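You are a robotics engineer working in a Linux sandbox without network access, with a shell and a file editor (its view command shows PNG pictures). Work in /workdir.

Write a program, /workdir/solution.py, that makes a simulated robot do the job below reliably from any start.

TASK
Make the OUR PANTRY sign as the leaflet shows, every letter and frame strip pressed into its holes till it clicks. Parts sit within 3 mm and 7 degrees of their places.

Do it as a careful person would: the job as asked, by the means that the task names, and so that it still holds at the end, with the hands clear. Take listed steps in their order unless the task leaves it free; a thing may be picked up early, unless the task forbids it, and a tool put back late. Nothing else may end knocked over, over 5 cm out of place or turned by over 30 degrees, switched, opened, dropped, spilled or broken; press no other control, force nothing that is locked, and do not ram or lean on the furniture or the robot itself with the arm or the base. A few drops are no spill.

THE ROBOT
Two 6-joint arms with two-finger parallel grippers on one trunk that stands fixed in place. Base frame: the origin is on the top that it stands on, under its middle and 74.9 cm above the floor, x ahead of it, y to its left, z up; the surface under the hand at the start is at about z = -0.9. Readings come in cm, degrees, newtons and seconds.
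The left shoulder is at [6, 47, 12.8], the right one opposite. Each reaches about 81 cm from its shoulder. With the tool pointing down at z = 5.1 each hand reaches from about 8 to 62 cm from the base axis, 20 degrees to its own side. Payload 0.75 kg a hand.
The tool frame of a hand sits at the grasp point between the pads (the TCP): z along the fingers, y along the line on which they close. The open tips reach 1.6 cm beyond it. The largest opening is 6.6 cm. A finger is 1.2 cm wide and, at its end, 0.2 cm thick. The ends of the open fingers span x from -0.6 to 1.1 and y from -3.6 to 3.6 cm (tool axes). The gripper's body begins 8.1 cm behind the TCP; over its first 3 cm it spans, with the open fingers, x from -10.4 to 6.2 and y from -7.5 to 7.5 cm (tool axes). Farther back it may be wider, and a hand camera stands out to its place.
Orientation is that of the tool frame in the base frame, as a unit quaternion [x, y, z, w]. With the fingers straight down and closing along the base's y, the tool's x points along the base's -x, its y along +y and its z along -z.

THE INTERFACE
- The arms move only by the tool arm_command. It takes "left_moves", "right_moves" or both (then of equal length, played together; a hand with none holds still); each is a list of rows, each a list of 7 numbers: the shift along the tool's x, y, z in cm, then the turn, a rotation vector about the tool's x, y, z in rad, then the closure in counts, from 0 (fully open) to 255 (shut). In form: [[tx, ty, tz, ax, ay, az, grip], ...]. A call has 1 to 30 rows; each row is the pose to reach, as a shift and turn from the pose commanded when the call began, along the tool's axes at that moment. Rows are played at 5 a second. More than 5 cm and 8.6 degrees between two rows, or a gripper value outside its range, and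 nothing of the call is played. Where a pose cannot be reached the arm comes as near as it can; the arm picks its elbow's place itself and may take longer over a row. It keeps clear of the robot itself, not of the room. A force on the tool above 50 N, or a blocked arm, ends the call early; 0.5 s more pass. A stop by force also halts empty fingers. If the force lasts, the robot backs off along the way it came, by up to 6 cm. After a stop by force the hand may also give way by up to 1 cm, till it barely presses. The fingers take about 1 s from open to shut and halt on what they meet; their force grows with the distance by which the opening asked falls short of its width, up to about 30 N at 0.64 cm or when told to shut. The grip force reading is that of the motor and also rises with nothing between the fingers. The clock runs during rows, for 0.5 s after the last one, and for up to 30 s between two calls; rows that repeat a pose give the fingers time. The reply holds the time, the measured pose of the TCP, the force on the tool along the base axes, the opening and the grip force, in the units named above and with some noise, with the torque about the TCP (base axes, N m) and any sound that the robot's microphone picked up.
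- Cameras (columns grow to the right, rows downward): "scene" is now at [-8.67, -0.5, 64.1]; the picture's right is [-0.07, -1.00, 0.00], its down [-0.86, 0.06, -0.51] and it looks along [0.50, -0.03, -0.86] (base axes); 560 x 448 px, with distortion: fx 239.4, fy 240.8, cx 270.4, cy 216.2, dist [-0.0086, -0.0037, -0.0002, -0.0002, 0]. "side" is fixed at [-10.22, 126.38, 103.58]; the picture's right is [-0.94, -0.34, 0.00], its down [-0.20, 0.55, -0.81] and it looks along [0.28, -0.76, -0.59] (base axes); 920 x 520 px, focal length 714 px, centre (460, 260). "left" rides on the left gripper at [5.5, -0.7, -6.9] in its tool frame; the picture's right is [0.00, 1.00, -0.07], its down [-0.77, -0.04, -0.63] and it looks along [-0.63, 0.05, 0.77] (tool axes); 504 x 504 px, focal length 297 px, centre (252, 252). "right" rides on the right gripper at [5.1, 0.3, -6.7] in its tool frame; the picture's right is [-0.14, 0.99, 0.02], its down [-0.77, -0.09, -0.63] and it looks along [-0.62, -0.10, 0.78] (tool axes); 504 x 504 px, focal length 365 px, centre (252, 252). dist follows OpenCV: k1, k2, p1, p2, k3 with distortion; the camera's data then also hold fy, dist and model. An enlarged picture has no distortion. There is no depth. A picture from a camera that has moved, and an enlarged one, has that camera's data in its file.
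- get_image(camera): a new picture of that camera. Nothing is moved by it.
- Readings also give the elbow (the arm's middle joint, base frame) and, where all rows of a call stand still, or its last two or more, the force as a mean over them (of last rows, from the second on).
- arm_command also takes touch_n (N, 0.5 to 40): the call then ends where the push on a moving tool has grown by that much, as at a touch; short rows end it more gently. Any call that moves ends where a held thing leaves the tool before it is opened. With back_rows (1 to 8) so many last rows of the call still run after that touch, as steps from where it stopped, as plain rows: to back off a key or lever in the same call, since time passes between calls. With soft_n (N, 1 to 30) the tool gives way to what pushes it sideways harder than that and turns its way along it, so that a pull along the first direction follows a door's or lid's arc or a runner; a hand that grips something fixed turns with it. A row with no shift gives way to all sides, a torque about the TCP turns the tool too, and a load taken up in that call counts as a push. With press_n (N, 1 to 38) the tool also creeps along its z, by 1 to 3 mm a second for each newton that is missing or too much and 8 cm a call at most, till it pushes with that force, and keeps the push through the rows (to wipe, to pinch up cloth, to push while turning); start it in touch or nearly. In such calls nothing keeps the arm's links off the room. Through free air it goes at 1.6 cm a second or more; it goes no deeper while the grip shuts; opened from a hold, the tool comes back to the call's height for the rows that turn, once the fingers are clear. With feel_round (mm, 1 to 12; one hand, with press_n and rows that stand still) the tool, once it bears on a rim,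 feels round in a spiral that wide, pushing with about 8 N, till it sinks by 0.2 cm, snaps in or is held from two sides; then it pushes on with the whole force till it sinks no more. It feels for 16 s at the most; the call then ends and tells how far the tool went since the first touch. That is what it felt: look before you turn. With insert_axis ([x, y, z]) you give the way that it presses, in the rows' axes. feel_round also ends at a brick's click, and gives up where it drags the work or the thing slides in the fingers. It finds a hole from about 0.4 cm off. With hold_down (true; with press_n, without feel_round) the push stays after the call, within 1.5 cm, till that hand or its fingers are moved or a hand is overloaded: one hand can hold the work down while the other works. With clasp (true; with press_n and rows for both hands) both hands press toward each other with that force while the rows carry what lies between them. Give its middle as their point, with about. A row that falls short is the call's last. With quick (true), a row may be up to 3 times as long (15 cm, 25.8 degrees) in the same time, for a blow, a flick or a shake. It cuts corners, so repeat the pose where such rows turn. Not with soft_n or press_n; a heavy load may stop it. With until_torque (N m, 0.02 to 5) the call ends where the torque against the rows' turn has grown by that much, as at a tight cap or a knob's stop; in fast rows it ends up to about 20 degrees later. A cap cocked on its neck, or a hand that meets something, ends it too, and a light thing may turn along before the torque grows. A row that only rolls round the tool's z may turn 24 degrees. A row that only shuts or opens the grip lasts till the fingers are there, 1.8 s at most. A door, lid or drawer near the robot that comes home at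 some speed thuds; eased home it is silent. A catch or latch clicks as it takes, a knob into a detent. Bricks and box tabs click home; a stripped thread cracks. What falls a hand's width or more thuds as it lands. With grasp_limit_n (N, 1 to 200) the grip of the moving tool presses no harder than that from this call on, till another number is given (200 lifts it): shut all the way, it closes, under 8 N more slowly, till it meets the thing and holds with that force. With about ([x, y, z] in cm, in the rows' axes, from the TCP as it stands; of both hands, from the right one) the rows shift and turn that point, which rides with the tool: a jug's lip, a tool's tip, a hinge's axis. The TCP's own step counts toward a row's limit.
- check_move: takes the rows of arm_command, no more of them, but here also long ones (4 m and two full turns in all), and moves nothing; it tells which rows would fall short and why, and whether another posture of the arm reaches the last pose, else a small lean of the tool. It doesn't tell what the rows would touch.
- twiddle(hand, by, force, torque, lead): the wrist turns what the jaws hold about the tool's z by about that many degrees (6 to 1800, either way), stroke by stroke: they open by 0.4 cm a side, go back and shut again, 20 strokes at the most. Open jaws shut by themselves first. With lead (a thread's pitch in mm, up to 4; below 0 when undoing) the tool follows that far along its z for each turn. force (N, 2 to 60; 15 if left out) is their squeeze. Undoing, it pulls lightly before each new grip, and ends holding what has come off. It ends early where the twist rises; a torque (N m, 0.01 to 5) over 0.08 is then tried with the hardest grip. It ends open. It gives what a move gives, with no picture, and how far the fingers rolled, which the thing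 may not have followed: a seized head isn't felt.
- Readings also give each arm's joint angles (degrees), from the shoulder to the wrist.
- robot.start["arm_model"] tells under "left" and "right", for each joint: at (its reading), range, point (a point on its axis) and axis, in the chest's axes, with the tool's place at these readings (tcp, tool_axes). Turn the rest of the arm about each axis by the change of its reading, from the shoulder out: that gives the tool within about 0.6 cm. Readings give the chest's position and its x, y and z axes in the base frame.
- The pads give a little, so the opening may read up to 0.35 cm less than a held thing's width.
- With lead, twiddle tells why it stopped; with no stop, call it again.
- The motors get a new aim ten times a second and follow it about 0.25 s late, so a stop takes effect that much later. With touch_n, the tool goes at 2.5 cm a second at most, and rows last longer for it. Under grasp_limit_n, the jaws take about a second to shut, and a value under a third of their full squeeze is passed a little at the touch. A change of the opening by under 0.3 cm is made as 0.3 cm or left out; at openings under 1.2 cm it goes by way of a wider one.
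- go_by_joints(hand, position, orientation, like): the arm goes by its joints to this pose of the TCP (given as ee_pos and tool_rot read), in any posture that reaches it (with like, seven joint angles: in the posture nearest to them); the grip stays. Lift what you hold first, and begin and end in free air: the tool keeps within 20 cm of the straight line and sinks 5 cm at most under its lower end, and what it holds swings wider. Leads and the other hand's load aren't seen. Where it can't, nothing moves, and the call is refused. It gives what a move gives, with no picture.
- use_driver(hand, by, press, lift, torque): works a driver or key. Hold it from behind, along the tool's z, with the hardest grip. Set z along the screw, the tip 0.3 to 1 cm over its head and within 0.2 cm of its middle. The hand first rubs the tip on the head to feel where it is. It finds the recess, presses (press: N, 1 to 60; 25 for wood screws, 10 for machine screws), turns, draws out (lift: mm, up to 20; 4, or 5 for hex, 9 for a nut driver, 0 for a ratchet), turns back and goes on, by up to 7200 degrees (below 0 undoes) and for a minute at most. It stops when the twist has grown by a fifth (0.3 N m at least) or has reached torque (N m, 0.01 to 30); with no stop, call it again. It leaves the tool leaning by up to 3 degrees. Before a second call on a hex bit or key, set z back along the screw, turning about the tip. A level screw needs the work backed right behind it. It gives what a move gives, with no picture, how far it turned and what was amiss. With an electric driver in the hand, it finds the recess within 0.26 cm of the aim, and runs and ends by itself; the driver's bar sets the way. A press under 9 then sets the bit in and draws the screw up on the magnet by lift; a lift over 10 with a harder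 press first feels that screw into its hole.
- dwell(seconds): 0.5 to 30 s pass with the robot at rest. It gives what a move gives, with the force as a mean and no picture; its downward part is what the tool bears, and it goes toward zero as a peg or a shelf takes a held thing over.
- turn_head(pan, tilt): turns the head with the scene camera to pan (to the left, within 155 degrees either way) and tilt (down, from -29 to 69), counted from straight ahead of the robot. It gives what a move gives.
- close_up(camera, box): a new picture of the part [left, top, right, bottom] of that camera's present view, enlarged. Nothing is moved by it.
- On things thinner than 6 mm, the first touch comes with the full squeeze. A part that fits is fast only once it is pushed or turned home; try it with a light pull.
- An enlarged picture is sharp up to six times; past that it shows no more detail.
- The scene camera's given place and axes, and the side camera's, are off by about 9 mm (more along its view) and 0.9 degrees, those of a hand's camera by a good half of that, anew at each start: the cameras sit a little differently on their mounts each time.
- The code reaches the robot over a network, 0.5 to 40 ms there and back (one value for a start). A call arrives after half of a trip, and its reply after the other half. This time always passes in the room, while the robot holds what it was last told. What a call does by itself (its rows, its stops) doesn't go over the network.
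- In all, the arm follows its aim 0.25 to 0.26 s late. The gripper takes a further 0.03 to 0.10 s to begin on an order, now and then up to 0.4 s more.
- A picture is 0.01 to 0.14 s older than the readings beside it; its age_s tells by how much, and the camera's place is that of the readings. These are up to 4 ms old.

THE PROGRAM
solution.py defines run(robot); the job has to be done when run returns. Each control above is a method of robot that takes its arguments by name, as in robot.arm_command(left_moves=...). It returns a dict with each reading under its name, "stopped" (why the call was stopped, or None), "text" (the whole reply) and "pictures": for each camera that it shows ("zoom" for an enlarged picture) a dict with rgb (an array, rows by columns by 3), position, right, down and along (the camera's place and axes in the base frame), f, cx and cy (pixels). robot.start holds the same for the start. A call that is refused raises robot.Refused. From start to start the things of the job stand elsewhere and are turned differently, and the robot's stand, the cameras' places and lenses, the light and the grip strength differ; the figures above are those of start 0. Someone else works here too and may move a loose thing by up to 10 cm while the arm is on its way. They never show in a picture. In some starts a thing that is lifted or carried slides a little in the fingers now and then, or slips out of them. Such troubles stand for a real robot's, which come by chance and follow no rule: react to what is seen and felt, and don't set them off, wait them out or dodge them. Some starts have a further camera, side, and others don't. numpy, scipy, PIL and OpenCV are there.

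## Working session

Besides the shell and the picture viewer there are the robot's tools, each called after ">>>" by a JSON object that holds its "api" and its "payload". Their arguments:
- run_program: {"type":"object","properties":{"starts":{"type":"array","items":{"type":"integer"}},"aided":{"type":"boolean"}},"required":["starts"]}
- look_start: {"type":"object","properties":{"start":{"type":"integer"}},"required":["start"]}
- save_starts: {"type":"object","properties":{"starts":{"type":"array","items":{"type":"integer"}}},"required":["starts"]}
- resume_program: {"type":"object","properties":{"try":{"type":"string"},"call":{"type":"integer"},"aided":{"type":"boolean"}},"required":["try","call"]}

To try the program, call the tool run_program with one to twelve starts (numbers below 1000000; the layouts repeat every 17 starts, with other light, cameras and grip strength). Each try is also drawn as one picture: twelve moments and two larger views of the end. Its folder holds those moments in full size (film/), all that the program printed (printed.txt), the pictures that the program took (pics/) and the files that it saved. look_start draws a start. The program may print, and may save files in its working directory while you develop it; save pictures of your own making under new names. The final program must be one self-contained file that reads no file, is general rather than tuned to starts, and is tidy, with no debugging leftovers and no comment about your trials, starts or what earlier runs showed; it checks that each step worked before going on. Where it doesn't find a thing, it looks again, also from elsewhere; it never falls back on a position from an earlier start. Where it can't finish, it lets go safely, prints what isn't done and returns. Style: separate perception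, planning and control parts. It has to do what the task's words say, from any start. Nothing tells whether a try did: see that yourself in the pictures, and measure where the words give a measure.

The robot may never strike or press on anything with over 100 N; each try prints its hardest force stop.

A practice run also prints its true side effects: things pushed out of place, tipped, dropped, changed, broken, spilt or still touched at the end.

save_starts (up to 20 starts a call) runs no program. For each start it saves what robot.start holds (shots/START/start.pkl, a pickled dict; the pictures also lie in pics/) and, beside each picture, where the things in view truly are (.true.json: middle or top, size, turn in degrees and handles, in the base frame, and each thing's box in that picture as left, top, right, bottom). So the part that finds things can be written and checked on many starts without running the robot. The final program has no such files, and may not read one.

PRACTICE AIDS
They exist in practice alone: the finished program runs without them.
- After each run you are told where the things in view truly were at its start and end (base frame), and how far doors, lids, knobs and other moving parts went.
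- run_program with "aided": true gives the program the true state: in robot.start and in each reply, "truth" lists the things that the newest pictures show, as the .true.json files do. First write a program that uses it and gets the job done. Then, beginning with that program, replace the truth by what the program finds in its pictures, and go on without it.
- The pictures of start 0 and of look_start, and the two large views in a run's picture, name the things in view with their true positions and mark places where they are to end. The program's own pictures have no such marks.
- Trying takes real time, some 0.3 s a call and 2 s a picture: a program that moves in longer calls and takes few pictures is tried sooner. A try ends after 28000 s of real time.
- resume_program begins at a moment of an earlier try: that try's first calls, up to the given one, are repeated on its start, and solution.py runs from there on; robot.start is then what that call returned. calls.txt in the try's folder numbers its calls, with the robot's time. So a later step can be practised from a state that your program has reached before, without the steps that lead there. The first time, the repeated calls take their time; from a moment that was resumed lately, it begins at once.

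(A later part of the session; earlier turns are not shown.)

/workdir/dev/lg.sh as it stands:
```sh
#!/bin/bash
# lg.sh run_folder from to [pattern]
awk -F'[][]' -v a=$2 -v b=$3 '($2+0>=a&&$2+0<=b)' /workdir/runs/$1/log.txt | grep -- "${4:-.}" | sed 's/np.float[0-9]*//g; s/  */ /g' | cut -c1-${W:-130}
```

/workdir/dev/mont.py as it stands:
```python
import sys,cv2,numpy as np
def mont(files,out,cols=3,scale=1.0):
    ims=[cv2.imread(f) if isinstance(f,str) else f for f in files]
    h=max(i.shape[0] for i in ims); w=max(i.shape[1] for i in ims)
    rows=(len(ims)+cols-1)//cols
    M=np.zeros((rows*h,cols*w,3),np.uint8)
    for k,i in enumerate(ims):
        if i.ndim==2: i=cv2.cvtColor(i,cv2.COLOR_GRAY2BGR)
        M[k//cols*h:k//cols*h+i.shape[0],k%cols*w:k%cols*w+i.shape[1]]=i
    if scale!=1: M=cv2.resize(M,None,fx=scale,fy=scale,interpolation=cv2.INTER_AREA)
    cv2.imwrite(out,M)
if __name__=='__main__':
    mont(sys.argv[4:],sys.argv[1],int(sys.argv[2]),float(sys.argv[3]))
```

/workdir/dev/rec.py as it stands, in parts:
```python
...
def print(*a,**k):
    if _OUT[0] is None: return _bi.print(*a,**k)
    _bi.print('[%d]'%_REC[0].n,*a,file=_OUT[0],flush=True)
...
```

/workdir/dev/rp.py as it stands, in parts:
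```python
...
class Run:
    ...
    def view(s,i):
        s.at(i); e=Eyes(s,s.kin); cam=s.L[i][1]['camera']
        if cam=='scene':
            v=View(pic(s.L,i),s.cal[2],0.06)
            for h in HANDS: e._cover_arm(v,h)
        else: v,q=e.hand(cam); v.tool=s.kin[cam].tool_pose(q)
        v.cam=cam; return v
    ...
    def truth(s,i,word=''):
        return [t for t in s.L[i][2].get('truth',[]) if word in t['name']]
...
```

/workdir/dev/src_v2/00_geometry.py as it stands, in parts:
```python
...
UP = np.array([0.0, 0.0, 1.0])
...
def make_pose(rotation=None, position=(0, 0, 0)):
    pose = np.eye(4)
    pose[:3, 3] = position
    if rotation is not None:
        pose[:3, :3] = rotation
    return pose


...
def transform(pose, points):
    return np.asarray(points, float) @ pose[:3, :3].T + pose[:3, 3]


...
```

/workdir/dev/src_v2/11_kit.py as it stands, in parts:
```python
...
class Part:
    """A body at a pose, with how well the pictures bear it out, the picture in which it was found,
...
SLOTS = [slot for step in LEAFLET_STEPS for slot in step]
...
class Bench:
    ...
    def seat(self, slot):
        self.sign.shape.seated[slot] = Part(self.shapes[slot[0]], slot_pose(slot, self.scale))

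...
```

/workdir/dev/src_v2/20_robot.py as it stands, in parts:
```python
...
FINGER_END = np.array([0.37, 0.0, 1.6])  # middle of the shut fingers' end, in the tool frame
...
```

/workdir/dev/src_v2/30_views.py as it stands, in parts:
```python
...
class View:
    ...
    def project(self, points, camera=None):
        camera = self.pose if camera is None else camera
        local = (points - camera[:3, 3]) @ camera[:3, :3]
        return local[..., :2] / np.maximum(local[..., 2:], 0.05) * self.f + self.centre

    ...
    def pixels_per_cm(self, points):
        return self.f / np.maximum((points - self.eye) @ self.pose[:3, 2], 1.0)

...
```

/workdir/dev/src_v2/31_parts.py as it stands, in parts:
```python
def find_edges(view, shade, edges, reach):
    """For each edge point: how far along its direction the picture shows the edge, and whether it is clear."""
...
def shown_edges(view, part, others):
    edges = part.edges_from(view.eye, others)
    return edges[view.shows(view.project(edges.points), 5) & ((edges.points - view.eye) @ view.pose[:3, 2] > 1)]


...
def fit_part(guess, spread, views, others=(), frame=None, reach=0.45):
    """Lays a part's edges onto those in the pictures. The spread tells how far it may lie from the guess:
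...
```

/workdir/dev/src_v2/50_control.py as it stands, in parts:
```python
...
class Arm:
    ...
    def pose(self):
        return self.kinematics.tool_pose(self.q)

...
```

View /workdir/dev/a.jpg

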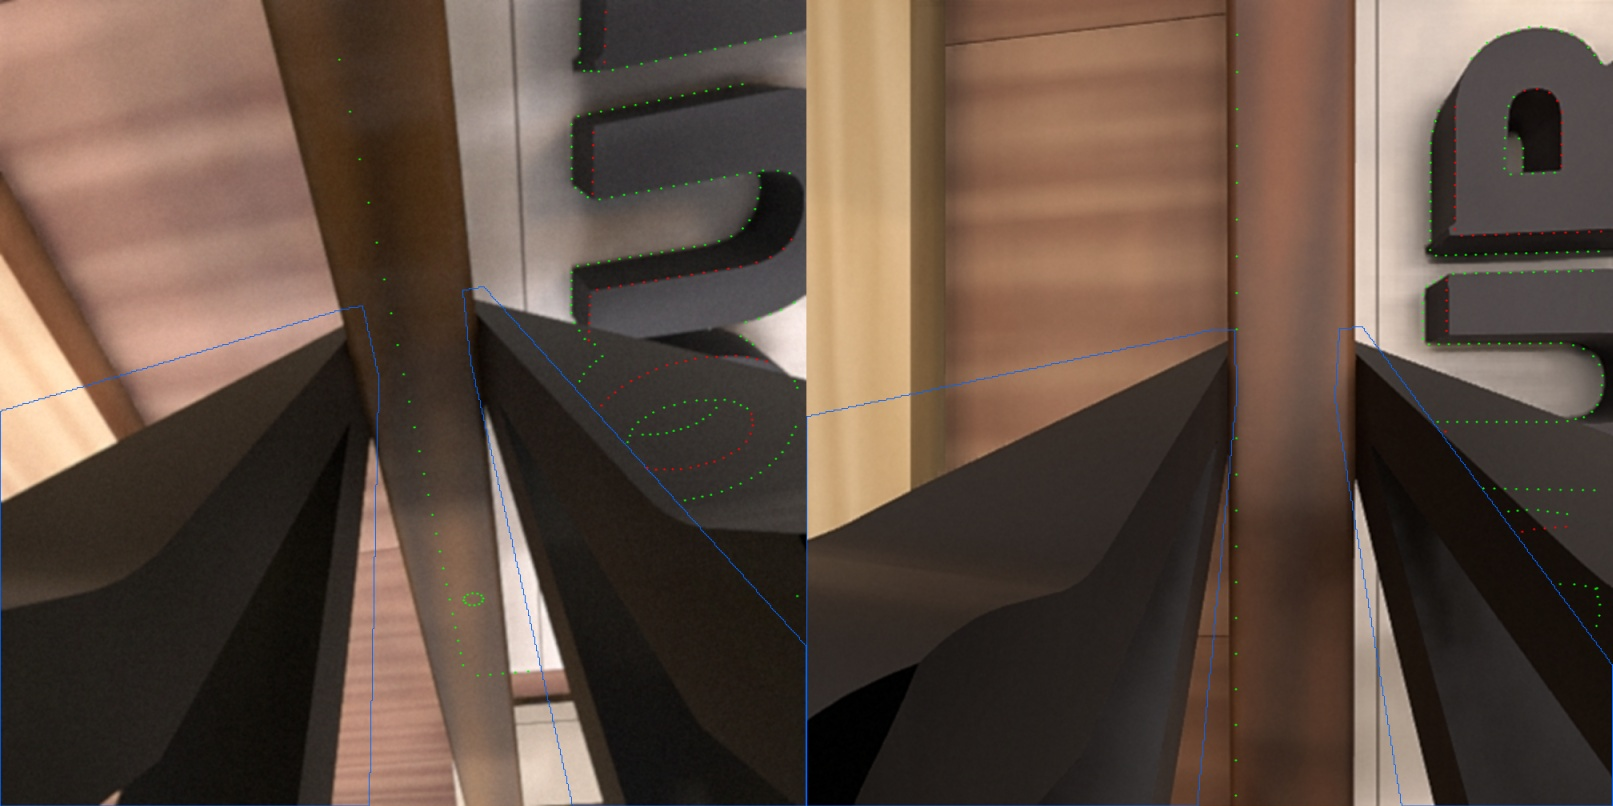

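```bash
cd /workdir && cat dev/p13.py dev/rp.py && cat src/11_kit.py
```

```text
from rp import *
for n,h,cs in (('16_24','right',(345,346,347,395,396,397)),('16_18','right',(413,416,417,434,435)),('16_28','left',(276,277,278,279)),('16_19','left',(315,316,317))):
    R=Run(n)
    for i in cs:
        r=R.L[i][2]
        if h+'_force' in r: print(n,i,R.L[i][0],len(R.L[i][1].get(h+'_moves',[])),r['t'],R.kin[h].tool_pose(R.kin[h].joints_in(r))[:3,3].round(1),r[h+'_finger_gap'],r[h+'_finger_force'],r[h+'_force'])
print(open('/workdir/runs/016_start24/printed.txt').read()[-600:])
ims=[]
for n,i in (('16_29',347),('16_18',361)):
    R=Run(n); v=R.view(i); b=R.bench
    for s in SLOTS[:9]: b.seat(s)
    t=fit_part(b.sign,(1,1,.01,.01,.01,3),[R.view(i+1)],reach=.7); p=fit_part(t,(.3,.3,.05,.1,.1,1),[v]); ims.append(draw(v,[p],2))
mont(ims,'dev/a.jpg',2,.8)
import sys; sys.path.insert(0,'/workdir/dev')
from util import *
from sol import *
import sol
from mont import mont
class Run:
    def __init__(s,name):
        s.name=name; s.L=load(name); s.cal=c=pickle.load(open(rundir(name)+'/cal.pkl','rb'))
        s.kin={h:Kinematics(s.L[0][2],h) for h in HANDS}
        for h in HANDS: s.kin[h].set_errors(np.r_[c[3][h],np.zeros(21-len(c[3][h]))])
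        s.bench=Bench(c[0],c[1]); s.scale=c[1]
        try: s.bench.leaflet=Part(Leaflet(*c[5:]),c[4])
        except TypeError: s.bench.leaflet=Part(Leaflet(LEAFLET_WIDTH/2),c[4])
        s.lines=open(rundir(name)+'/log.txt').read().split('\n')
    def call(s,*a,**k): pic(s.L,s.i); return s.L[s.i][2]
    def at(s,i):
        s.i=i; s.readings=next(s.L[k][2] for k in range(i,-1,-1) if 'left_ee_pos' in s.L[k][2])
    def view(s,i):
        s.at(i); e=Eyes(s,s.kin); cam=s.L[i][1]['camera']
        if cam=='scene':
            v=View(pic(s.L,i),s.cal[2],0.06)
            for h in HANDS: e._cover_arm(v,h)
        else: v,q=e.hand(cam); v.tool=s.kin[cam].tool_pose(q)
        v.cam=cam; return v
    def calls(s,word): return sorted({int(l[1:l.index(']')]) for l in s.lines if word in l and l.startswith('[')})
    def truth(s,i,word=''):
        return [t for t in s.L[i][2].get('truth',[]) if word in t['name']]
def draw(v,parts,z=2,others=(),crop=False):
    im=cv2.resize(np.uint8(v.rgb[:,:,::-1]),None,fx=z,fy=z,interpolation=cv2.INTER_CUBIC)
    cs,_=cv2.findContours(cv2.resize(v.covered,None,fx=z,fy=z),cv2.RETR_LIST,cv2.CHAIN_APPROX_SIMPLE); cv2.drawContours(im,cs,-1,(255,100,0),1)
    U=[]
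    for p in parts:
        e=shown_edges(v,p,others); U.append(v.project(e.points))
        for uv,o in zip(U[-1],e.outline): cv2.circle(im,tuple(np.int32(((uv+.5)*z-.5)*16)),12,(0,255,0) if o else (0,0,255),-1,cv2.LINE_AA,4)
    if crop:
        U=np.vstack(U)*z; c=(U.min(0)+U.max(0))/2; h=(U.max(0)-U.min(0)).max()*.6
        im=cv2.warpAffine(im,np.array([[crop/2/h,0,crop/2-c[0]*crop/2/h],[0,crop/2/h,crop/2-c[1]*crop/2/h]]),(crop,crop),flags=cv2.INTER_AREA)
    return im
STRIP_SIZES = {'long strip': (33.6, 12.0), 'short strip': (16.66, 5.5)}  # length, peg to middle
STRIP_WIDTH, STRIP_HEIGHT, STRIP_ROUNDING, LETTER_HEIGHT, PEG_LENGTH = 1.6, 1.8, 0.15, 1.4, 0.8
SIGN_SIZE = np.array([33.6, 20.0, 1.3])
HOLDER_HEIGHT = 1.4
HOLE_RADIUS = (0.28, 0.33)  # for letters, for strips
LEAFLET_WIDTH, LEAFLET_LENGTH, LEAFLET_FOOT, LEAFLET_LEAN = 42.0, 29.7, 0.7, 27 * DEG

# The leaflet's steps; each part with its place (x, y, turn in degrees) on the sign.
LEAFLET_STEPS = [
    [('U', 0.02, 3.61, 0), ('R', 4.825, 3.615, 0), ('O', -4.79, 3.64, 0)],
    [('A', -7.01, -3.67, 0), ('N', -2.34, -3.66, 0), ('P', -11.69, -3.73, 0)],
    [('R', 7.075, -3.675, 0), ('T', 2.3, -3.67, 0), ('Y', 11.75, -3.62, 0)],
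    [('long strip', 0, 9.2, 0), ('long strip', 0, -9.2, 0)],
    [('short strip', -16, 0, 90), ('short strip', 16, 0, 90)],
]


def lightness(rgb):
    return rgb @ np.float32([0.25, 0.5, 0.25])


def warmth(rgb):
    """A shade in which the grey letters are darker than wood, even than wood in their shadow."""
    return np.maximum(rgb @ np.float32([1.1, 0.2, -0.45]), 0)


def greenness(rgb):
    """A shade in which the red-brown strips are darker than other wood."""
    return np.maximum(rgb @ np.float32([-0.2, 1.1, 0.1]), 0)


def paleness(rgb):
    """A shade in which paper is lighter than wood, however they are lit."""
    return 200 * (rgb[..., 2] + 5) / (rgb[..., 0] + 10)


@dataclass
class Edges:
    """Points on a body's edges as one eye sees them. Each has the direction, across its edge and the line of
    sight, in which the picture gets lighter, and is either on the body's outline or on a crease."""
    points: np.ndarray
    lighter: np.ndarray
    outline: np.ndarray

    def __getitem__(self, chosen):
        return Edges(self.points[chosen], self.lighter[chosen], self.outline[chosen])

    def __add__(self, other):
        return Edges(np.vstack([self.points, other.points]), np.vstack([self.lighter, other.lighter]),
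                     np.r_[self.outline, other.outline])

    def placed(self, pose):
        return Edges(transform(pose, self.points), self.lighter @ pose[:3, :3].T, self.outline)


def across_edges(points, tangents, side, eye):
    """Directions at right angles to the edges and to the lines of sight, toward the given side."""
    across = unit(np.cross(tangents, eye - points))
    return across * np.sign((across * side).sum(axis=1, keepdims=True))


class Shape:
    """A flat part with two pegs. Its frame lies in its underside, with z up through its face."""

    FIELD_STEP, FIELD_BORDER = 0.025, 3.0

    def __init__(self, kind, scale):
        self.kind, self.is_letter, self.is_strip = kind, kind in LETTER_OUTLINES, kind in STRIP_SIZES
        self.shade, self.rounding = (warmth, 0.0) if self.is_letter else (greenness, STRIP_ROUNDING * scale)
        if self.is_letter:
            loops, pegs, height = LETTER_OUTLINES[kind], LETTER_PEGS[kind], LETTER_HEIGHT
        else:
            length, peg = STRIP_SIZES[kind]
            loops = [np.array([(-1, -1), (1, -1), (1, 1), (-1, 1)]) * (length / 2, STRIP_WIDTH / 2)]
            pegs, height = [(-peg, 0), (peg, 0)], STRIP_HEIGHT
        self.scale, self.height, self.peg_length = scale, height * scale, PEG_LENGTH * scale
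        self.loops = [self._oriented(np.array(loop) * scale, k == 0) for k, loop in enumerate(loops)]
        self.half_size = abs(self.loops[0]).max(axis=0)
        self.middle = UP * self.height / 2
        self.pegs = at_height(np.array(pegs) * scale, 0)
        self.peg_tips = at_height(self.pegs, -self.peg_length)
        self.corners = np.vstack([at_height(self.loops[0], z) for z in (0, self.height)] + [self.peg_tips])
        reversible = kind in 'ON' or not self.is_letter
        self.symmetries = [make_pose(rot_z(k * np.pi)) for k in range(1 + reversible)]
        self._make_field()
        self._make_edges()
        self._make_rests()

    @staticmethod
    def _oriented(loop, outer):
        """The loop run so that the material lies to its left."""
        return loop if (cv2.contourArea(np.float32(loop), True) > 0) == outer else loop[::-1]

    def _make_field(self):
        self._field_origin = -self.half_size - self.FIELD_BORDER
        columns, rows = np.ceil(-2 * self._field_origin / self.FIELD_STEP).astype(int)
        inside = np.zeros((rows, columns), np.uint8)
        loops = [np.int32(np.round((loop - self._field_origin) / self.FIELD_STEP)) for loop in self.loops]
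        cv2.fillPoly(inside, loops, 1)
        self._field = self.FIELD_STEP * (cv2.distanceTransform(1 - inside, cv2.DIST_L2, 5)
                                         - cv2.distanceTransform(inside, cv2.DIST_L2, 5))

    def _make_edges(self):
        """Points on the edges, each with its tangent and the normals of the two faces that meet there."""
        edges = []
        for loop in self.loops:
            starts = at_height(loop, 0)
            ends = np.roll(starts, -1, axis=0)
            tangents = unit(ends - starts)
            normals = np.cross(tangents, UP)
            for k, (start, end, tangent, normal) in enumerate(zip(starts, ends, tangents, normals)):
                count = int(np.clip(round(norm(end - start) / 0.22), 2, 44))
                for share in (np.arange(count) + 0.6) / (count + 0.2):
                    point = start + share * (end - start)
                    edges += [(point + UP * self.height, tangent, UP, normal), (point, tangent, -UP, normal)]
                convex = np.cross(tangents[k - 1], tangent)[2] > 0
                if convex and tangents[k - 1] @ tangent < 0.6:
                    for share in np.linspace(0.2, 0.8, 3 if self.is_letter else 6):
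                        edges.append((start + UP * self.height * share, UP, normals[k - 1], normal))
        self._edges = np.swapaxes(edges, 0, 1)

    def edges_from(self, eye):
        """The part is darker than its ground, and a letter's face is lighter than its sides."""
        points, tangents, first, second = self._edges
        facing = [(normal * unit(eye - points)).sum(axis=1) for normal in (first, second)]
        outline = facing[0] * facing[1] < 0
        seen = outline | ((first[:, 2] > 0.5) & (np.minimum(*facing) > 0.2) & self.is_letter)
        (points, tangents, first, second), outline = self._edges[:, seen], outline[seen]
        side = np.where(outline[:, None], first + second, -second)
        edges = Edges(points, across_edges(points, tangents, side, eye), outline)
        cramped = outline & self.hides(points + 0.3 * edges.lighter, eye, 0.0)
        edges.points = points + self.rounding * (edges.lighter - side)
        return edges[~cramped & ~self.hides(points + 0.06 * (first + second), eye, 0.0)]

    def outline_distance(self, points):
        """Signed distance from the outline, in the part's plane; negative inside."""
        beyond = norm(np.maximum(abs(points[..., :2]) + self._field_origin, 0), axis=-1)
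        return sample(self._field, (points[..., :2] - self._field_origin) / self.FIELD_STEP) + beyond

    def distance(self, points):
        return np.maximum(self.outline_distance(points), abs(points[..., 2] - self.height / 2) - self.height / 2)

    def hides(self, points, eye, margin):
        """Whether the part, grown by the margin, stands between each point and the eye."""
        ray = eye - points
        ray[abs(ray) < 1e-9] = 1e-9
        reach = np.r_[self.half_size, self.height / 2] + margin
        near, far = (self.middle - reach - points) / ray, (self.middle + reach - points) / ray
        enter = np.maximum(np.minimum(near, far).max(axis=1), 0)
        leave = np.minimum(np.maximum(near, far).min(axis=1), 1)
        hidden = leave > enter
        if self.is_letter and hidden.any():
            shares = np.linspace(enter[hidden], leave[hidden], 14, axis=1)
            way = points[hidden, None] + shares[..., None] * ray[hidden, None]
            hidden[hidden] = self.outline_distance(way).min(axis=1) < margin
        return hidden

    def _make_rests(self):
        """The poses in which the part rests on a bare surface at z = 0, with the tilt that would topple each."""
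        rows, columns = np.nonzero(self._field < 0)
        weight = self.middle + at_height(self._field_origin + self.FIELD_STEP * np.r_[columns.mean(), rows.mean()], 0)
        self.rests = []
        for *normal, offset in ConvexHull(self.corners).equations:
            turn = turn_onto(normal, -UP)
            pose = make_pose(turn, -at_height(turn @ weight, offset))
            corners = transform(pose, self.corners)
            footing = cv2.convexHull(np.float32(corners[corners[:, 2] < 0.04, :2]))
            margin = np.arctan2(cv2.pointPolygonTest(footing, (0, 0), True), transform(pose, weight)[2])
            if margin > 4 * DEG and all(angle_between(pose[2, :3], rest[2, :3]) > 20 * DEG for rest, _ in self.rests):
                self.rests.append((pose, margin))
        self.rests = [(pose, margin) for pose, margin in self.rests if transform(pose, weight)[2] < 4]


@dataclass(eq=False)
class Part:
    """A body at a pose, with how well the pictures bear it out, the picture in which it was found,
    and whether it has been seen from more sides since."""
    shape: object
    pose: np.ndarray
    score: float = 0.0
    view: object = None
    inspected: bool = False

    @property
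    def middle(self):
        return transform(self.pose, self.shape.middle)

    def edges_from(self, eye, others=()):
        """The edges that neither lie behind one of the others nor, if they are outlines, in front of it."""
        edges = self.shape.edges_from(transform(inv(self.pose), eye)).placed(self.pose)
        for other in others:
            if other is not self:
                beyond = edges.outline[:, None] * (0.1 * edges.lighter + 3 * unit(edges.points - eye))
                edges = edges[~other.hides(edges.points + beyond, eye)]
        return edges

    def hides(self, points, eye, margin=0.12):
        to_part = inv(self.pose)
        return self.shape.hides(transform(to_part, points), transform(to_part, eye), margin)

    def distance(self, points):
        return self.shape.distance(transform(inv(self.pose), points))


def slot_pose(slot, scale):
    _, x, y, turn = slot
    return make_pose(rot_z(turn * DEG), (x * scale, y * scale, 0))


def slot_holes(slot):
    kind = slot[0]
    pegs = LETTER_PEGS.get(kind) or [(side * STRIP_SIZES[kind][1], 0) for side in (-1, 1)]
    return transform(slot_pose(slot, 1.0), at_height(pegs, 0))


SLOTS = [slot for step in LEAFLET_STEPS for slot in step]
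SIGN_HOLES = np.vstack([slot_holes(slot) for slot in SLOTS])


class Board:
    """The sign with the parts that sit on it. Its frame lies in the middle of its face, with x along the words."""

    shade, is_strip = staticmethod(lightness), False

    def __init__(self, scale):
        self.scale, self.half_size, self.middle = scale, SIGN_SIZE[:2] * scale / 2, np.zeros(3)
        self.seated = {}
        corners = at_height(np.array([(-1, -1), (1, -1), (1, 1), (-1, 1), (-1, -1)]) * self.half_size, 0)
        rim = [(point, np.cross(UP, unit(b - a))) for a, b in zip(corners, corners[1:])
               for point in np.linspace(a, b, 42)[1:-1]]
        rays = [rot_z(k * np.pi / 6)[:, 0] for k in range(12)]
        holes = [((hole + ray * HOLE_RADIUS[slot[0] in STRIP_SIZES]) * scale, ray)
                 for slot in SLOTS for hole in slot_holes(slot) for ray in rays]
        self._points, self._lighter = np.swapaxes(rim + holes, 0, 1)

    def edges_from(self, eye):
        lighter = across_edges(self._points, np.cross(self._lighter, UP), self._lighter, eye)
        edges, parts = Edges(self._points, lighter, np.ones(len(lighter), bool)), list(self.seated.values())
        for part in parts:
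            edges = edges[~part.hides(edges.points, eye)]
        return sum((part.edges_from(eye, parts) for part in parts), edges)


class Leaflet:
    """The leaflet on its stand. Its frame lies in the middle of its foot, with x toward its back."""

    middle, half_size = np.zeros(3), np.array([12, LEAFLET_WIDTH / 2])
    shade, is_strip = staticmethod(paleness), False
    SLOPE = rot_y(LEAFLET_LEAN)

    def edges_from(self, eye):
        """Its foot and the lower part of its sides; the paper is paler than the table."""
        _, across, up = self.SLOPE.T
        edges = [(across * y, across, up) for y in np.linspace(-1, 1, 50) * (LEAFLET_WIDTH / 2 - 0.5)]
        edges += [(across * side * LEAFLET_WIDTH / 2 + up * rise, up, -side * across)
                  for side in (-1, 1) for rise in np.linspace(0.5, 6, 20)]
        points, tangents, inward = np.swapaxes(edges, 0, 1)
        return Edges(points, across_edges(points, tangents, inward, eye), np.ones(len(points), bool))

    def distance(self, points):
        behind, across, up = np.moveaxis(points @ self.SLOPE, -1, 0)
        outside = np.array([-behind, abs(across) - LEAFLET_WIDTH / 2, up - LEAFLET_LENGTH])
        return norm(np.maximum(outside, 0), axis=0) + np.minimum(outside.max(axis=0), 0)


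class Bench:
    """What is known of the things on the table."""

    def __init__(self, sign_pose, scale):
        self.scale, self.table = scale, sign_pose[2, 3] - SIGN_SIZE[2] * scale
        self.holder_top = self.table + HOLDER_HEIGHT * scale
        self.shapes = {kind: Shape(kind, scale) for kind in [*LETTER_OUTLINES, *STRIP_SIZES]}
        self.sign, self.leaflet = Part(Board(scale), sign_pose), None
        self.loose, self.holder_marks = [], []
        self.mirages = []  # what looked like a part from afar, but not from near by

    def part_in(self, slot):
        return Part(self.shapes[slot[0]], self.goals(slot)[0])

    @property
    def seated(self):
        return [self.part_in(slot) for slot in self.sign.shape.seated]

    @property
    def open_slots(self):
        return [slot for slot in SLOTS if slot not in self.sign.shape.seated]

    def beyond_rim(self, points):
        """How far points lie outside the sign's outline; negative inside."""
        return (abs(transform(inv(self.sign.pose), points)[..., :2]) - self.sign.shape.half_size).max(axis=-1)

    def goals(self, slot):
        return [self.sign.pose @ slot_pose(slot, self.scale) @ turn for turn in self.shapes[slot[0]].symmetries]

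    def seat(self, slot):
        self.sign.shape.seated[slot] = Part(self.shapes[slot[0]], slot_pose(slot, self.scale))

    def unseat(self, slot):
        del self.sign.shape.seated[slot]

    def others(self, part):
        return [other for other in self.loose + self.seated if not np.allclose(other.pose, part.pose)]
```

```bash
cd /workdir && cat src/00_geometry.py src/20_robot.py | sed -n 1,290p
```

```text
"""Builds the OUR PANTRY sign with two arms.

Parts of the file: geometry, the kit, the robot's model, perception, planning, control, the job.
Lengths are in cm, forces in N and angles in rad; a pose is a 4 x 4 matrix in the base frame.
"""
import itertools
from collections import Counter
from dataclasses import dataclass, replace

import cv2
import numpy as np
from scipy.ndimage import maximum_filter
from scipy.optimize import least_squares
from scipy.spatial import ConvexHull, cKDTree
from scipy.spatial.transform import Rotation

# ======================================================================================
# Geometry
# ======================================================================================

DEG = np.pi / 180
UP = np.array([0.0, 0.0, 1.0])
DOWN = np.diag([-1.0, 1.0, -1.0])  # fingers straight down, camera looking ahead
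norm = np.linalg.norm
inv = np.linalg.inv


def rot_x(angle):
    c, s = np.cos(angle), np.sin(angle)
    return np.array([[1, 0, 0], [0, c, -s], [0, s, c]])


def rot_y(angle):
    c, s = np.cos(angle), np.sin(angle)
    return np.array([[c, 0, s], [0, 1, 0], [-s, 0, c]])


def rot_z(angle):
    c, s = np.cos(angle), np.sin(angle)
    return np.array([[c, -s, 0], [s, c, 0], [0, 0, 1]])


def make_pose(rotation=None, position=(0, 0, 0)):
    pose = np.eye(4)
    pose[:3, 3] = position
    if rotation is not None:
        pose[:3, :3] = rotation
    return pose


def shifted(pose, shift):
    return make_pose(pose[:3, :3], pose[:3, 3] + shift)


def from_vector(vector):
    """Pose from a shift and a rotation vector."""
    return make_pose(cv2.Rodrigues(np.array(vector[3:6], float))[0], vector[:3])


def to_vector(pose):
    return np.r_[pose[:3, 3], Rotation.from_matrix(pose[:3, :3]).as_rotvec()]


def nudged(pose, vector):
    """The pose shifted, and turned about its own origin, along the base axes."""
    step = from_vector(vector)
    return make_pose(step[:3, :3] @ pose[:3, :3], pose[:3, 3] + step[:3, 3])


def difference(pose, reference):
    """The vector that nudges the reference onto the pose."""
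    return to_vector(make_pose(pose[:3, :3] @ reference[:3, :3].T, pose[:3, 3] - reference[:3, 3]))


def transform(pose, points):
    return np.asarray(points, float) @ pose[:3, :3].T + pose[:3, 3]


def at_height(points, z):
    points = np.asarray(points, float)
    return np.concatenate([points[..., :2], np.full(points.shape[:-1] + (1,), z)], axis=-1)


def unit(vectors):
    return vectors / np.maximum(norm(vectors, axis=-1, keepdims=True), 1e-12)


def grid(*axes):
    return np.stack(np.meshgrid(*axes, indexing='ij'), axis=-1).reshape(-1, len(axes))


def yaw_of(pose):
    return np.arctan2(pose[1, 0], pose[0, 0])


def angle_between(a, b):
    return np.arccos(np.clip(unit(a) @ unit(b), -1, 1))


def turn_onto(a, b):
    """The least rotation that takes one direction onto another."""
    return Rotation.align_vectors([b], [a])[0].as_matrix()


def distance_to_segment(points, a, b):
    along = np.clip((points - a) @ (b - a) / max((b - a) @ (b - a), 1e-9), 0, 1)
    return norm(points - a - along[..., None] * (b - a), axis=-1)


def sample(image, pixels):
    """Interpolated values of an image at an array of (column, row) places."""
    flat = np.clip(pixels, -1e4, 1e4).astype(np.float32).reshape(-1, 2)
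    rows = np.pad(flat, ((0, -len(flat) % 256 + 256), (0, 0))).reshape(-1, 256, 2)
    values = cv2.remap(image, rows, None, cv2.INTER_LINEAR, borderMode=cv2.BORDER_REPLICATE)
    return values.reshape(-1, *image.shape[2:])[:len(flat)].reshape(pixels.shape[:-1] + image.shape[2:])


class Setback(Exception):
    """A step did not work; the job may try it again."""


# ======================================================================================
# The robot's model
# ======================================================================================

HANDS = ('left', 'right')
FULL_GAP = 6.6
FINGER_END = np.array([0.37, 0.0, 1.6])  # middle of the shut fingers' end, in the tool frame
# The head's post with its foot, and the arms' stands: both ends and the radius of each.
TRUNK = [((0, 0, 0), (0, 0, 7), 4.8), ((0, 0, 7), (-10, 0, 58), 3.0),
         ((6, 47, 0), (6, 47, 12), 10.0), ((6, -47, 0), (6, -47, 12), 10.0)]


def on_arm_plate(point):
    return point[0] < 17 and 36 < abs(point[1]) < 58


def other_hand(hand):
    return HANDS[hand == HANDS[0]]


def finger_section(back):
    """Corners (x, y outward from the pad, z) of a finger, so far back from its end:
    outer near, inner near, inner far and outer far, as the hand's camera sees them."""
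    near, far = 0.87 + 0.193 * back, -0.13 - 0.358 * back
    inner, outer = 0.098 * back - 0.015, 0.14 + 0.461 * back
    return at_height([(near, outer), (near, inner), (far, inner), (far, outer)], FINGER_END[2] - back)


def on_fingers(points, gap):
    """Points of one finger, placed on both fingers in the tool frame."""
    return [(points + (0, gap / 2, 0)) * (1, side, 1) for side in (-1, 1)]


def hand_balls(tool, gap=FULL_GAP):
    """Balls (x, y, z, radius) round the rail, the camera, the housing, the wrist and the roots of the fingers."""
    balls = [(x, y, -9.6, 1.9) for x in (-1.7, 1.7) for y in (-5.9, -3, 0, 3, 5.9)]
    balls += [(6.3, 0, -7.8, 2.2), (-7.9, 0, -10.6, 3.1), (-4.5, 0, -12, 2.0)]
    balls += [(0, 0, -13, 3.8), (0, 0, -17, 3.8), (0, 0, -21.6, 4.2)]
    balls += [(x, side * (gap / 2 + y), z, radius) for side in (-1, 1)
              for x, y, z, radius in ((-0.3, 1.9, -6, 2.3), (0, 1.1, -2.7, 1.6))]
    balls = np.array(balls)
    return np.column_stack([transform(tool, balls[:, :3]), balls[:, 3]])


def ball_gap(balls, others):
    """The least gap between two sets of balls."""
    centres = norm(balls[..., :, None, :3] - others[..., None, :, :3], axis=-1)
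    return (centres - balls[..., :, None, 3] - others[..., None, :, 3]).min(axis=(-1, -2))


class Kinematics:
    """One arm: its joints as read, and the corrections that give the true places of tool and camera."""

    def __init__(self, start, hand):
        model = start['arm_model'][hand]
        self.hand, self.side = hand, 1 if hand == 'left' else -1
        self._used = [k for k, (low, high) in enumerate(model['range']) if high > low]
        points = np.array(model['point'])[self._used] + start['chest position']
        axes = np.array(model['axis'])[self._used]
        tool = make_pose(np.transpose(model['tool_axes']), start[hand + '_ee_pos'])
        self.shoulder, elbow, wrist = points[1], points[2], points[4]
        self.lengths = norm(np.diff([self.shoulder, elbow, wrist, tool[:3, 3]], axis=0), axis=1)
        self._signs = np.sign([axes[0, 2], 1, 1, axes[3] @ (wrist - elbow), 1, axes[5] @ tool[:3, 2]])
        self._crank = angle_between(elbow - self.shoulder, UP) - model['at'][self._used[1]] * DEG
        self.limits = np.sort(np.array(model['range'])[self._used] * self._signs[:, None] * DEG, axis=1)
        self.stated_mount = from_vector(to_vector(inv(tool) @ stated_pose(start['pictures'][hand])))
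        self.set_errors(np.zeros(len(ARM_ERROR_SPREAD)))

    def set_errors(self, errors):
        self.offsets, self.give = errors[:6], errors[6:10]
        self.mount = self.stated_mount @ from_vector(errors[10:16])
        self.stand = shifted(from_vector(np.r_[errors[16:], 0]), self.shoulder) @ make_pose(position=-self.shoulder)

    def chain(self, q):
        """Places of shoulder, elbow, wrist and TCP, the joints' axes and the tool's rotation."""
        base = rot_z(q[0])
        elbow = self.shoulder + base @ rot_y(q[1] + self._crank)[:, 2] * self.lengths[0]
        forearm = base @ rot_y(q[1] + q[2]) @ rot_z(q[3])
        wrist = elbow + forearm[:, 2] * self.lengths[1]
        tool = forearm @ rot_y(q[4]) @ rot_z(q[5])
        places = np.array([self.shoulder, elbow, wrist, wrist + tool[:, 2] * self.lengths[2]])
        return places, np.array([UP, base[:, 1], base[:, 1], forearm[:, 2], forearm[:, 1], tool[:, 2]]), tool

    def forward(self, q):
        places, _, rotation = self.chain(q)
        return make_pose(rotation, places[3])

    def jacobian(self, q, point=None):
        places, axes, _ = self.chain(q)
        point = places[3] if point is None else point
        return np.vstack([np.cross(axes, point - places[[0, 0, 1, 2, 2, 2]]).T, axes.T])

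    def balls(self, q, gap=FULL_GAP):
        """Balls round the hand and the forearm."""
        (_, elbow, wrist, point), _, rotation = self.chain(q + self._error(q))
        forearm = np.column_stack([transform(self.stand, np.linspace(wrist, elbow, 8)[1:]), np.full(7, 4.8)])
        return np.vstack([hand_balls(self.stand @ make_pose(rotation, point), gap), forearm])

    def inverse(self, pose):
        """Joints for a pose, with the elbow up and the wrist bent down; None if out of reach."""
        upper, lower, tool = self.lengths
        wrist = pose[:3, 3] - tool * pose[:3, 2] - self.shoulder
        cosine = (wrist @ wrist - upper ** 2 - lower ** 2) / (2 * upper * lower)
        if abs(cosine) >= 1:
            return None
        bend, turn = np.arccos(cosine), np.arctan2(wrist[1], wrist[0])
        lift = np.arccos(wrist[2] / norm(wrist)) - np.arctan2(lower * np.sin(bend), upper + lower * cosine)
        rest = (rot_z(turn) @ rot_y(lift + bend)).T @ pose[:3, :3]
        return np.array([turn, lift - self._crank, bend + self._crank, np.arctan2(rest[1, 2], rest[0, 2]),
                         np.arccos(np.clip(rest[2, 2], -1, 1)), np.arctan2(rest[2, 1], -rest[2, 0])])

    def joints_in(self, reply):
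        """The joints as read, refined by the finer reading of the tool's pose."""
        q = np.array(reply[self.hand + '_joint angles'])[self._used] * self._signs * DEG
        read = make_pose(Rotation.from_quat(reply[self.hand + '_tool_rot']).as_matrix(), reply[self.hand + '_ee_pos'])
        weights = np.repeat([0.04, 0.8], 3)
        rows = np.vstack([self.jacobian(q) * weights[:, None], np.eye(6)])
        return q + np.linalg.lstsq(rows, np.r_[difference(read, self.forward(q)) * weights, np.zeros(6)])[0]

    def load(self, q):
        """The share of its greatest gravity load that each joint bears."""
        (shoulder, elbow, wrist, _), axes, tool = self.chain(q)
        hand = tool[:, 2]
        forearm = 0.85 * unit(wrist - elbow) + 0.15 * hand
        arm = 0.65 * unit(elbow - shoulder) + 0.35 * forearm
        levers = np.array([UP, arm, forearm, hand, hand, UP])
        return levers[:, 0] * axes[:, 1] - levers[:, 1] * axes[:, 0]

    def _error(self, q):
        return self.offsets + np.r_[0, self.give, 0] * self.load(q)

    def tool_pose(self, q):
        """Where the tool truly is when the joints read q."""
        return self.stand @ self.forward(q + self._error(q))

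    def joints_for(self, pose, margin=5 * DEG):
        """The readings at which the tool truly has this pose; None unless it is within reach by the margin."""
        true = self.inverse(inv(self.stand) @ pose)
        if true is None:
            return None
        q = true - self._error(true - self._error(true))
        inside = np.all(q > self.limits[:, 0] + margin) and np.all(q < self.limits[:, 1] - margin)
        return q if inside and q[2] - self._crank > 4 * margin and q[4] > 3 * margin else None


def stated_pose(picture):
    """A camera's pose as its picture gives it: x to the right, y down, z along the view."""
    left, _, right = np.linalg.svd(np.column_stack([picture['right'], picture['down'], picture['along']]))
    return make_pose(left @ right, picture['position'])


ARM_ERROR_SPREAD = np.concatenate([
    np.radians([1, 1, 1, 2, 2, 5]),  # the joints' zeros
    np.radians([0.7] * 4),  # the give of four joints under load
    [0.4, 0.4, 0.8], np.radians([0.5] * 3),  # the shift and turn of the camera on its bracket
    [0.1] * 3, np.radians([0.5] * 2)])  # the shift and tilt of the arm's stand
```

```bash
cd /workdir && grep -h '   sign ' runs/016_*/log.txt | awk '{print}' | python3 -c "
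import sys,re
import numpy as np
A=[]
for l in sys.stdin:
    m=re.findall(r'-?\d+\.\d*',l.split('sign')[1])
    A.append([float(x) for x in m])
A=np.array([a for a in A if len(a)==14])
print(len(A)); print(np.percentile(A[:,0],[0,5,25,50])); print(np.sort(A[:,7])[:60]); print(abs(A[:,8:]).max(0), A[:,8:].std(0))
"; W=200 dev/lg.sh 016_start29 340 360
```

```text
193
[0.82 0.88 0.9  0.94]
[0.47 0.47 0.48 0.48 0.49 0.5  0.5  0.51 0.51 0.54 0.54 0.54 0.54 0.54
 0.54 0.54 0.54 0.55 0.55 0.55 0.55 0.55 0.55 0.56 0.56 0.56 0.56 0.56
 0.56 0.57 0.57 0.57 0.58 0.58 0.58 0.58 0.58 0.59 0.59 0.6  0.6  0.6
 0.62 0.73 0.75 0.77 0.82 0.83 0.83 0.83 0.84 0.84 0.84 0.84 0.84 0.84
 0.84 0.85 0.85 0.85]
[0.09 0.07 0.09 0.14 0.14 0.41] [0.02569217 0.02544638 0.02200139 0.03758631 0.03798108 0.08460808]
[340] home 0.25 [-0.04 0.04 0.2 -0.04 0.04 0.21]
[344] grasp [-0.03 0.04 0.08] [ 0.02 -0. 0.04] 0.6 -0.1156072035347957 [0.6 0.88 2.87]
[348] sign 0.88 [-0.03 0.04 0. -0. 0.01 -0.11] 0.58 [ 0.03 -0.03 0.05 -0.01 0.02 0.19]
[350] sign 0.903831705484598 [-0.02 0.04 0. 0. -0. -0. ]
[353] sign 0.88 [-0.02 -0. 0. -0. 0.01 0.01] 0.57 [ 0.03 -0.03 0.04 -0.02 0.04 0.23]
[355] sign 0.9015777610818934 [ 0.01 0. 0. 0. -0. 0. ]
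[358] sign 0.88 [-0.02 -0. 0. -0. 0.01 0. ] 0.56 [ 0.02 -0.04 0.03 -0.01 0.04 0.17]
[360] sign 0.903831705484598 [ 0. -0. 0. 0. -0. 0.]
```

```bash
cd /workdir && cat > dev/p14.py <<'E'
from rp import *
def drawhits(v,p,others,z=2):
    im=cv2.resize(np.uint8(v.rgb[:,:,::-1]),None,fx=z,fy=z,interpolation=cv2.INTER_CUBIC)
    e=shown_edges(v,p,others); off,clear=find_edges(v,p.shape.shade,e,.2)
    hit=clear&(abs(off)<0.04+.5/v.pixels_per_cm(e.points)+v.slack/2)
    print(len(hit),hit.mean(),'outline',e.outline.sum(),hit[e.outline].mean(),'crease',hit[~e.outline].mean(), 'clear',clear.mean())
    for uv,h,c in zip(v.project(e.points),hit,clear): cv2.circle(im,tuple(np.int32(((uv+.5)*z-.5)*16)),30,(0,255,0) if h else (0,255,255) if c else (0,0,255),-1,cv2.LINE_AA,4)
    return im
if __name__=='__main__':
  ims=[]
  for n,i in (('16_29',347),('16_18',361)):
    R=Run(n); v=R.view(i); b=R.bench
    for s in SLOTS[:9]: b.seat(s)
    print([ (t['name'],t.get('middle'),t.get('turn')) for t in R.truth(i,'long')])
    t=fit_part(b.sign,(1,1,.01,.01,.01,3),[R.view(i+1)],reach=.7)
    sh=b.shapes['long strip']
    e=transform(v.tool,FINGER_END)
    held=Part(sh,make_pose(b.sign.pose[:3,:3],e-UP*.38))
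    p=fit_part(t,(.3,.3,.05,.1,.1,1),[v],[held]); print(p.score); ims.append(drawhits(v,p,[held]))
  mont(ims,'dev/a.jpg',2,.8)
E
python3 dev/p14.py
```

```text
[('long frame strip', None, None), ('long frame strip', None, None)]
0.5844748858447488
219 0.5844748858447488 outline 150 0.6066666666666667 crease 0.5362318840579711 clear 0.6027397260273972
[('long frame strip', None, None), ('long frame strip', None, None)]
0.5594059405940595
202 0.5594059405940595 outline 153 0.47058823529411764 crease 0.8367346938775511 clear 0.6881188118811881
```

View /workdir/dev/a.jpg

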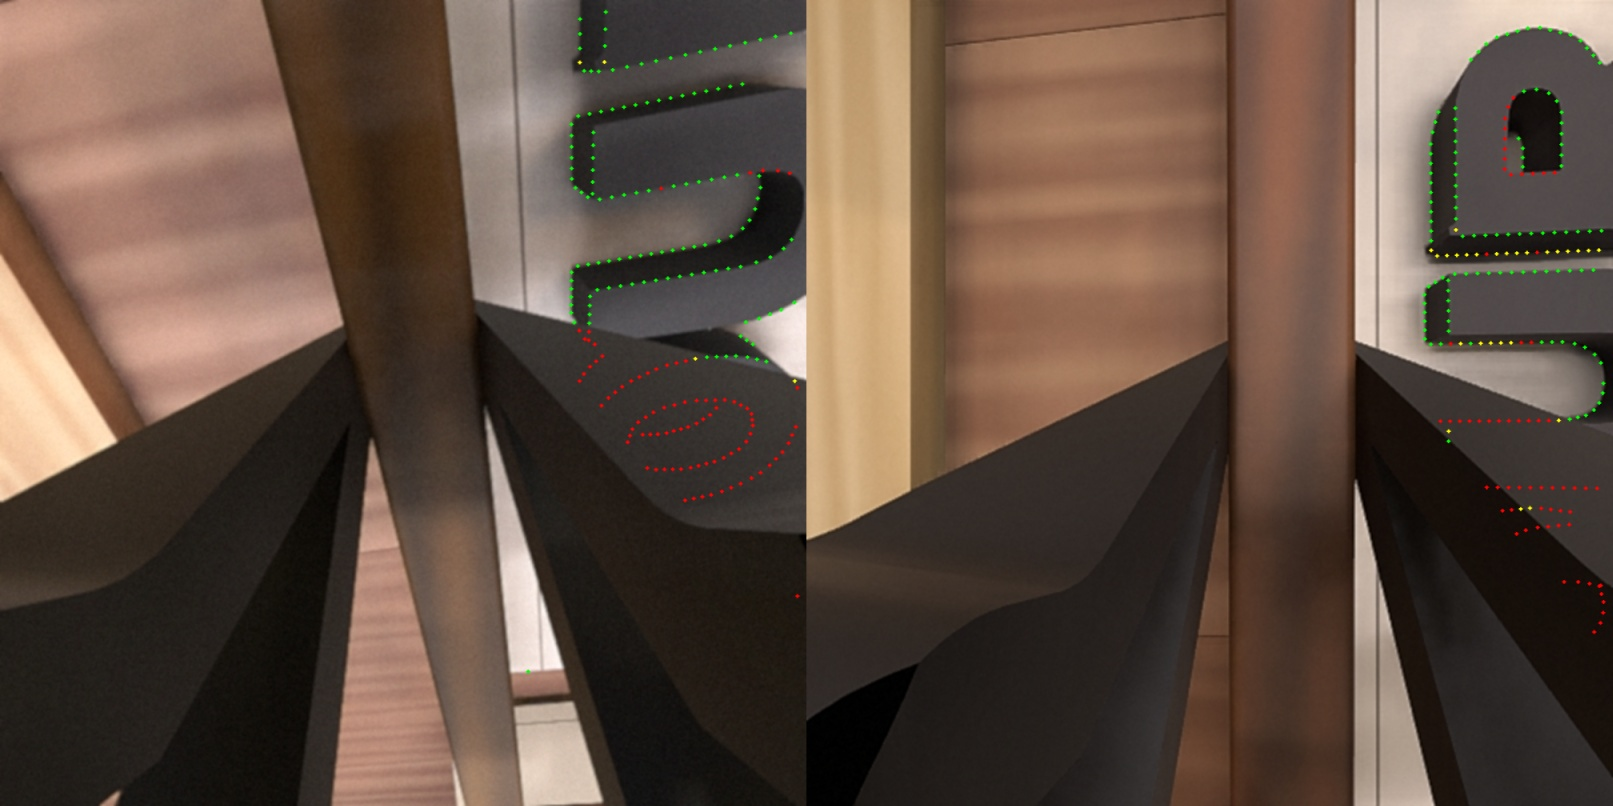

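```bash
cd /workdir && sed -n 1,85p src/30_views.py; grep -n -A12 'def finger_hulls' src/*.py
```

```text
# ======================================================================================
# Perception
# ======================================================================================

class View:
    """An undistorted picture with its camera's pose, the doubt (slack) about that pose,
    and a mask of where the robot is in the way."""

    def __init__(self, picture, pose, slack=0.04):
        self.rgb = np.asarray(picture['rgb'], np.float32)
        self.size, self._shades = np.array(self.rgb.shape[1::-1]), {}
        self.f, self.centre = picture['f'], np.array([picture['cx'], picture['cy']]) - 0.5
        self.pose, self.stated, self.slack = pose, stated_pose(picture), slack
        self.covered = np.zeros(self.rgb.shape[:2], np.uint8)

    @property
    def eye(self):
        return self.pose[:3, 3]

    def project(self, points, camera=None):
        camera = self.pose if camera is None else camera
        local = (points - camera[:3, 3]) @ camera[:3, :3]
        return local[..., :2] / np.maximum(local[..., 2:], 0.05) * self.f + self.centre

    def on_plane(self, pixels, z, camera=None):
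        camera = self.pose if camera is None else camera
        rays = at_height((pixels - self.centre) / self.f, 1) @ camera[:3, :3].T
        return camera[:3, 3] + rays * (z - camera[2, 3]) / np.minimum(rays[..., 2:], -1e-3)

    def pixels_per_cm(self, points):
        return self.f / np.maximum((points - self.eye) @ self.pose[:3, 2], 1.0)

    def cover(self, points):
        """Marks the convex body with these corners as being in the way."""
        ahead = points[(points - self.eye) @ self.pose[:3, 2] > 0.3]
        if len(ahead) > 2:
            cv2.fillConvexPoly(self.covered, cv2.convexHull(np.int32(self.project(ahead).round())), 1)

    def cover_balls(self, balls):
        surface = unit(grid(*[(-1.0, 0.0, 1.0)] * 3))
        for ball in balls:
            self.cover(ball[:3] + surface * (1.1 * ball[3] + 0.3))

    def grey(self, shade=lightness):
        if shade not in self._shades:
            self._shades[shade] = shade(cv2.GaussianBlur(self.rgb, (0, 0), 0.7))
        return self._shades[shade]

    def shows(self, pixels, border=3):
        inside = np.all((pixels > border) & (pixels < self.size - 1 - border), axis=-1)
        return inside & (sample(self.covered, pixels) == 0)


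def finger_hulls(gap, margin):
    """Corners of the two fingers in the tool frame, grown by the margin except at their pads."""
    growth = margin * np.array([(1, 1, 1), (1, -0.3, 1), (-1, -0.3, 1), (-1, 1, 1)])
    return on_fingers(np.vstack([finger_section(0) + growth, finger_section(7.5) * (1.3, 1.3, 1)
                                 + growth - [(0, 0, 0), (0, 0.5, 0), (0, 0.5, 0), (0, 0, 0)]]), gap)


def find_spots(view):
    """Middles of the small dark ellipses on a light ground."""
    grey = view.grey()
    ground = cv2.morphologyEx(grey, cv2.MORPH_CLOSE, np.ones((51, 51), np.uint8))
    count, labels, stats, middles = cv2.connectedComponentsWithStats(np.uint8(grey < 0.68 * ground), connectivity=4)
    turns = np.arange(32) * np.pi / 16
    rays, spots = np.arange(32), []
    for label in range(1, count):
        x, y, width, height, area = stats[label]
        if area < 5 or max(width, height) > 60 or not view.shows(middles[label], max(width, height) / 2 + 3):
            continue
        rows, columns = np.nonzero(labels[y:y + height, x:x + width] == label)
        spread, axes = np.linalg.eigh(np.cov(columns, rows, bias=True) + np.eye(2) / 12)
        radii = 2 * np.sqrt(spread)
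        if area < 0.8 * np.pi * radii.prod() or radii[1] > 3.5 * radii[0]:
            continue
        rim = np.column_stack([np.cos(turns), np.sin(turns)]) @ (axes * radii) @ axes.T
        reach = rim + 3 * unit(rim)
        profiles = sample(grey, middles[label] + reach[:, None] * np.linspace(0, 1, 24)[:, None])
        light = np.median(profiles[:, -1])
        level = (light + profiles.min(axis=1)) / 2
        step = np.argmax(profiles > level[:, None], axis=1)
        if np.mean((profiles[:, -1] > 0.7 * light) & (step > 0)) < 0.9 or profiles.min() > 0.64 * light:
            continue
        inner, outer = profiles[rays, step - 1], profiles[rays, step]
src/30_views.py:54:def finger_hulls(gap, margin):
src/30_views.py-55-    """Corners of the two fingers in the tool frame, grown by the margin except at their pads."""
src/30_views.py-56-    growth = margin * np.array([(1, 1, 1), (1, -0.3, 1), (-1, -0.3, 1), (-1, 1, 1)])
src/30_views.py-57-    return on_fingers(np.vstack([finger_section(0) + growth, finger_section(7.5) * (1.3, 1.3, 1)
src/30_views.py-58-                                 + growth - [(0, 0, 0), (0, 0.5, 0), (0, 0.5, 0), (0, 0, 0)]]), gap)
src/30_views.py-59-
src/30_views.py-60-
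src/30_views.py-61-def find_spots(view):
src/30_views.py-62-    """Middles of the small dark ellipses on a light ground."""
src/30_views.py-63-    grey = view.grey()
src/30_views.py-64-    ground = cv2.morphologyEx(grey, cv2.MORPH_CLOSE, np.ones((51, 51), np.uint8))
src/30_views.py-65-    count, labels, stats, middles = cv2.connectedComponentsWithStats(np.uint8(grey < 0.68 * ground), connectivity=4)
src/30_views.py-66-    turns = np.arange(32) * np.pi / 16
```

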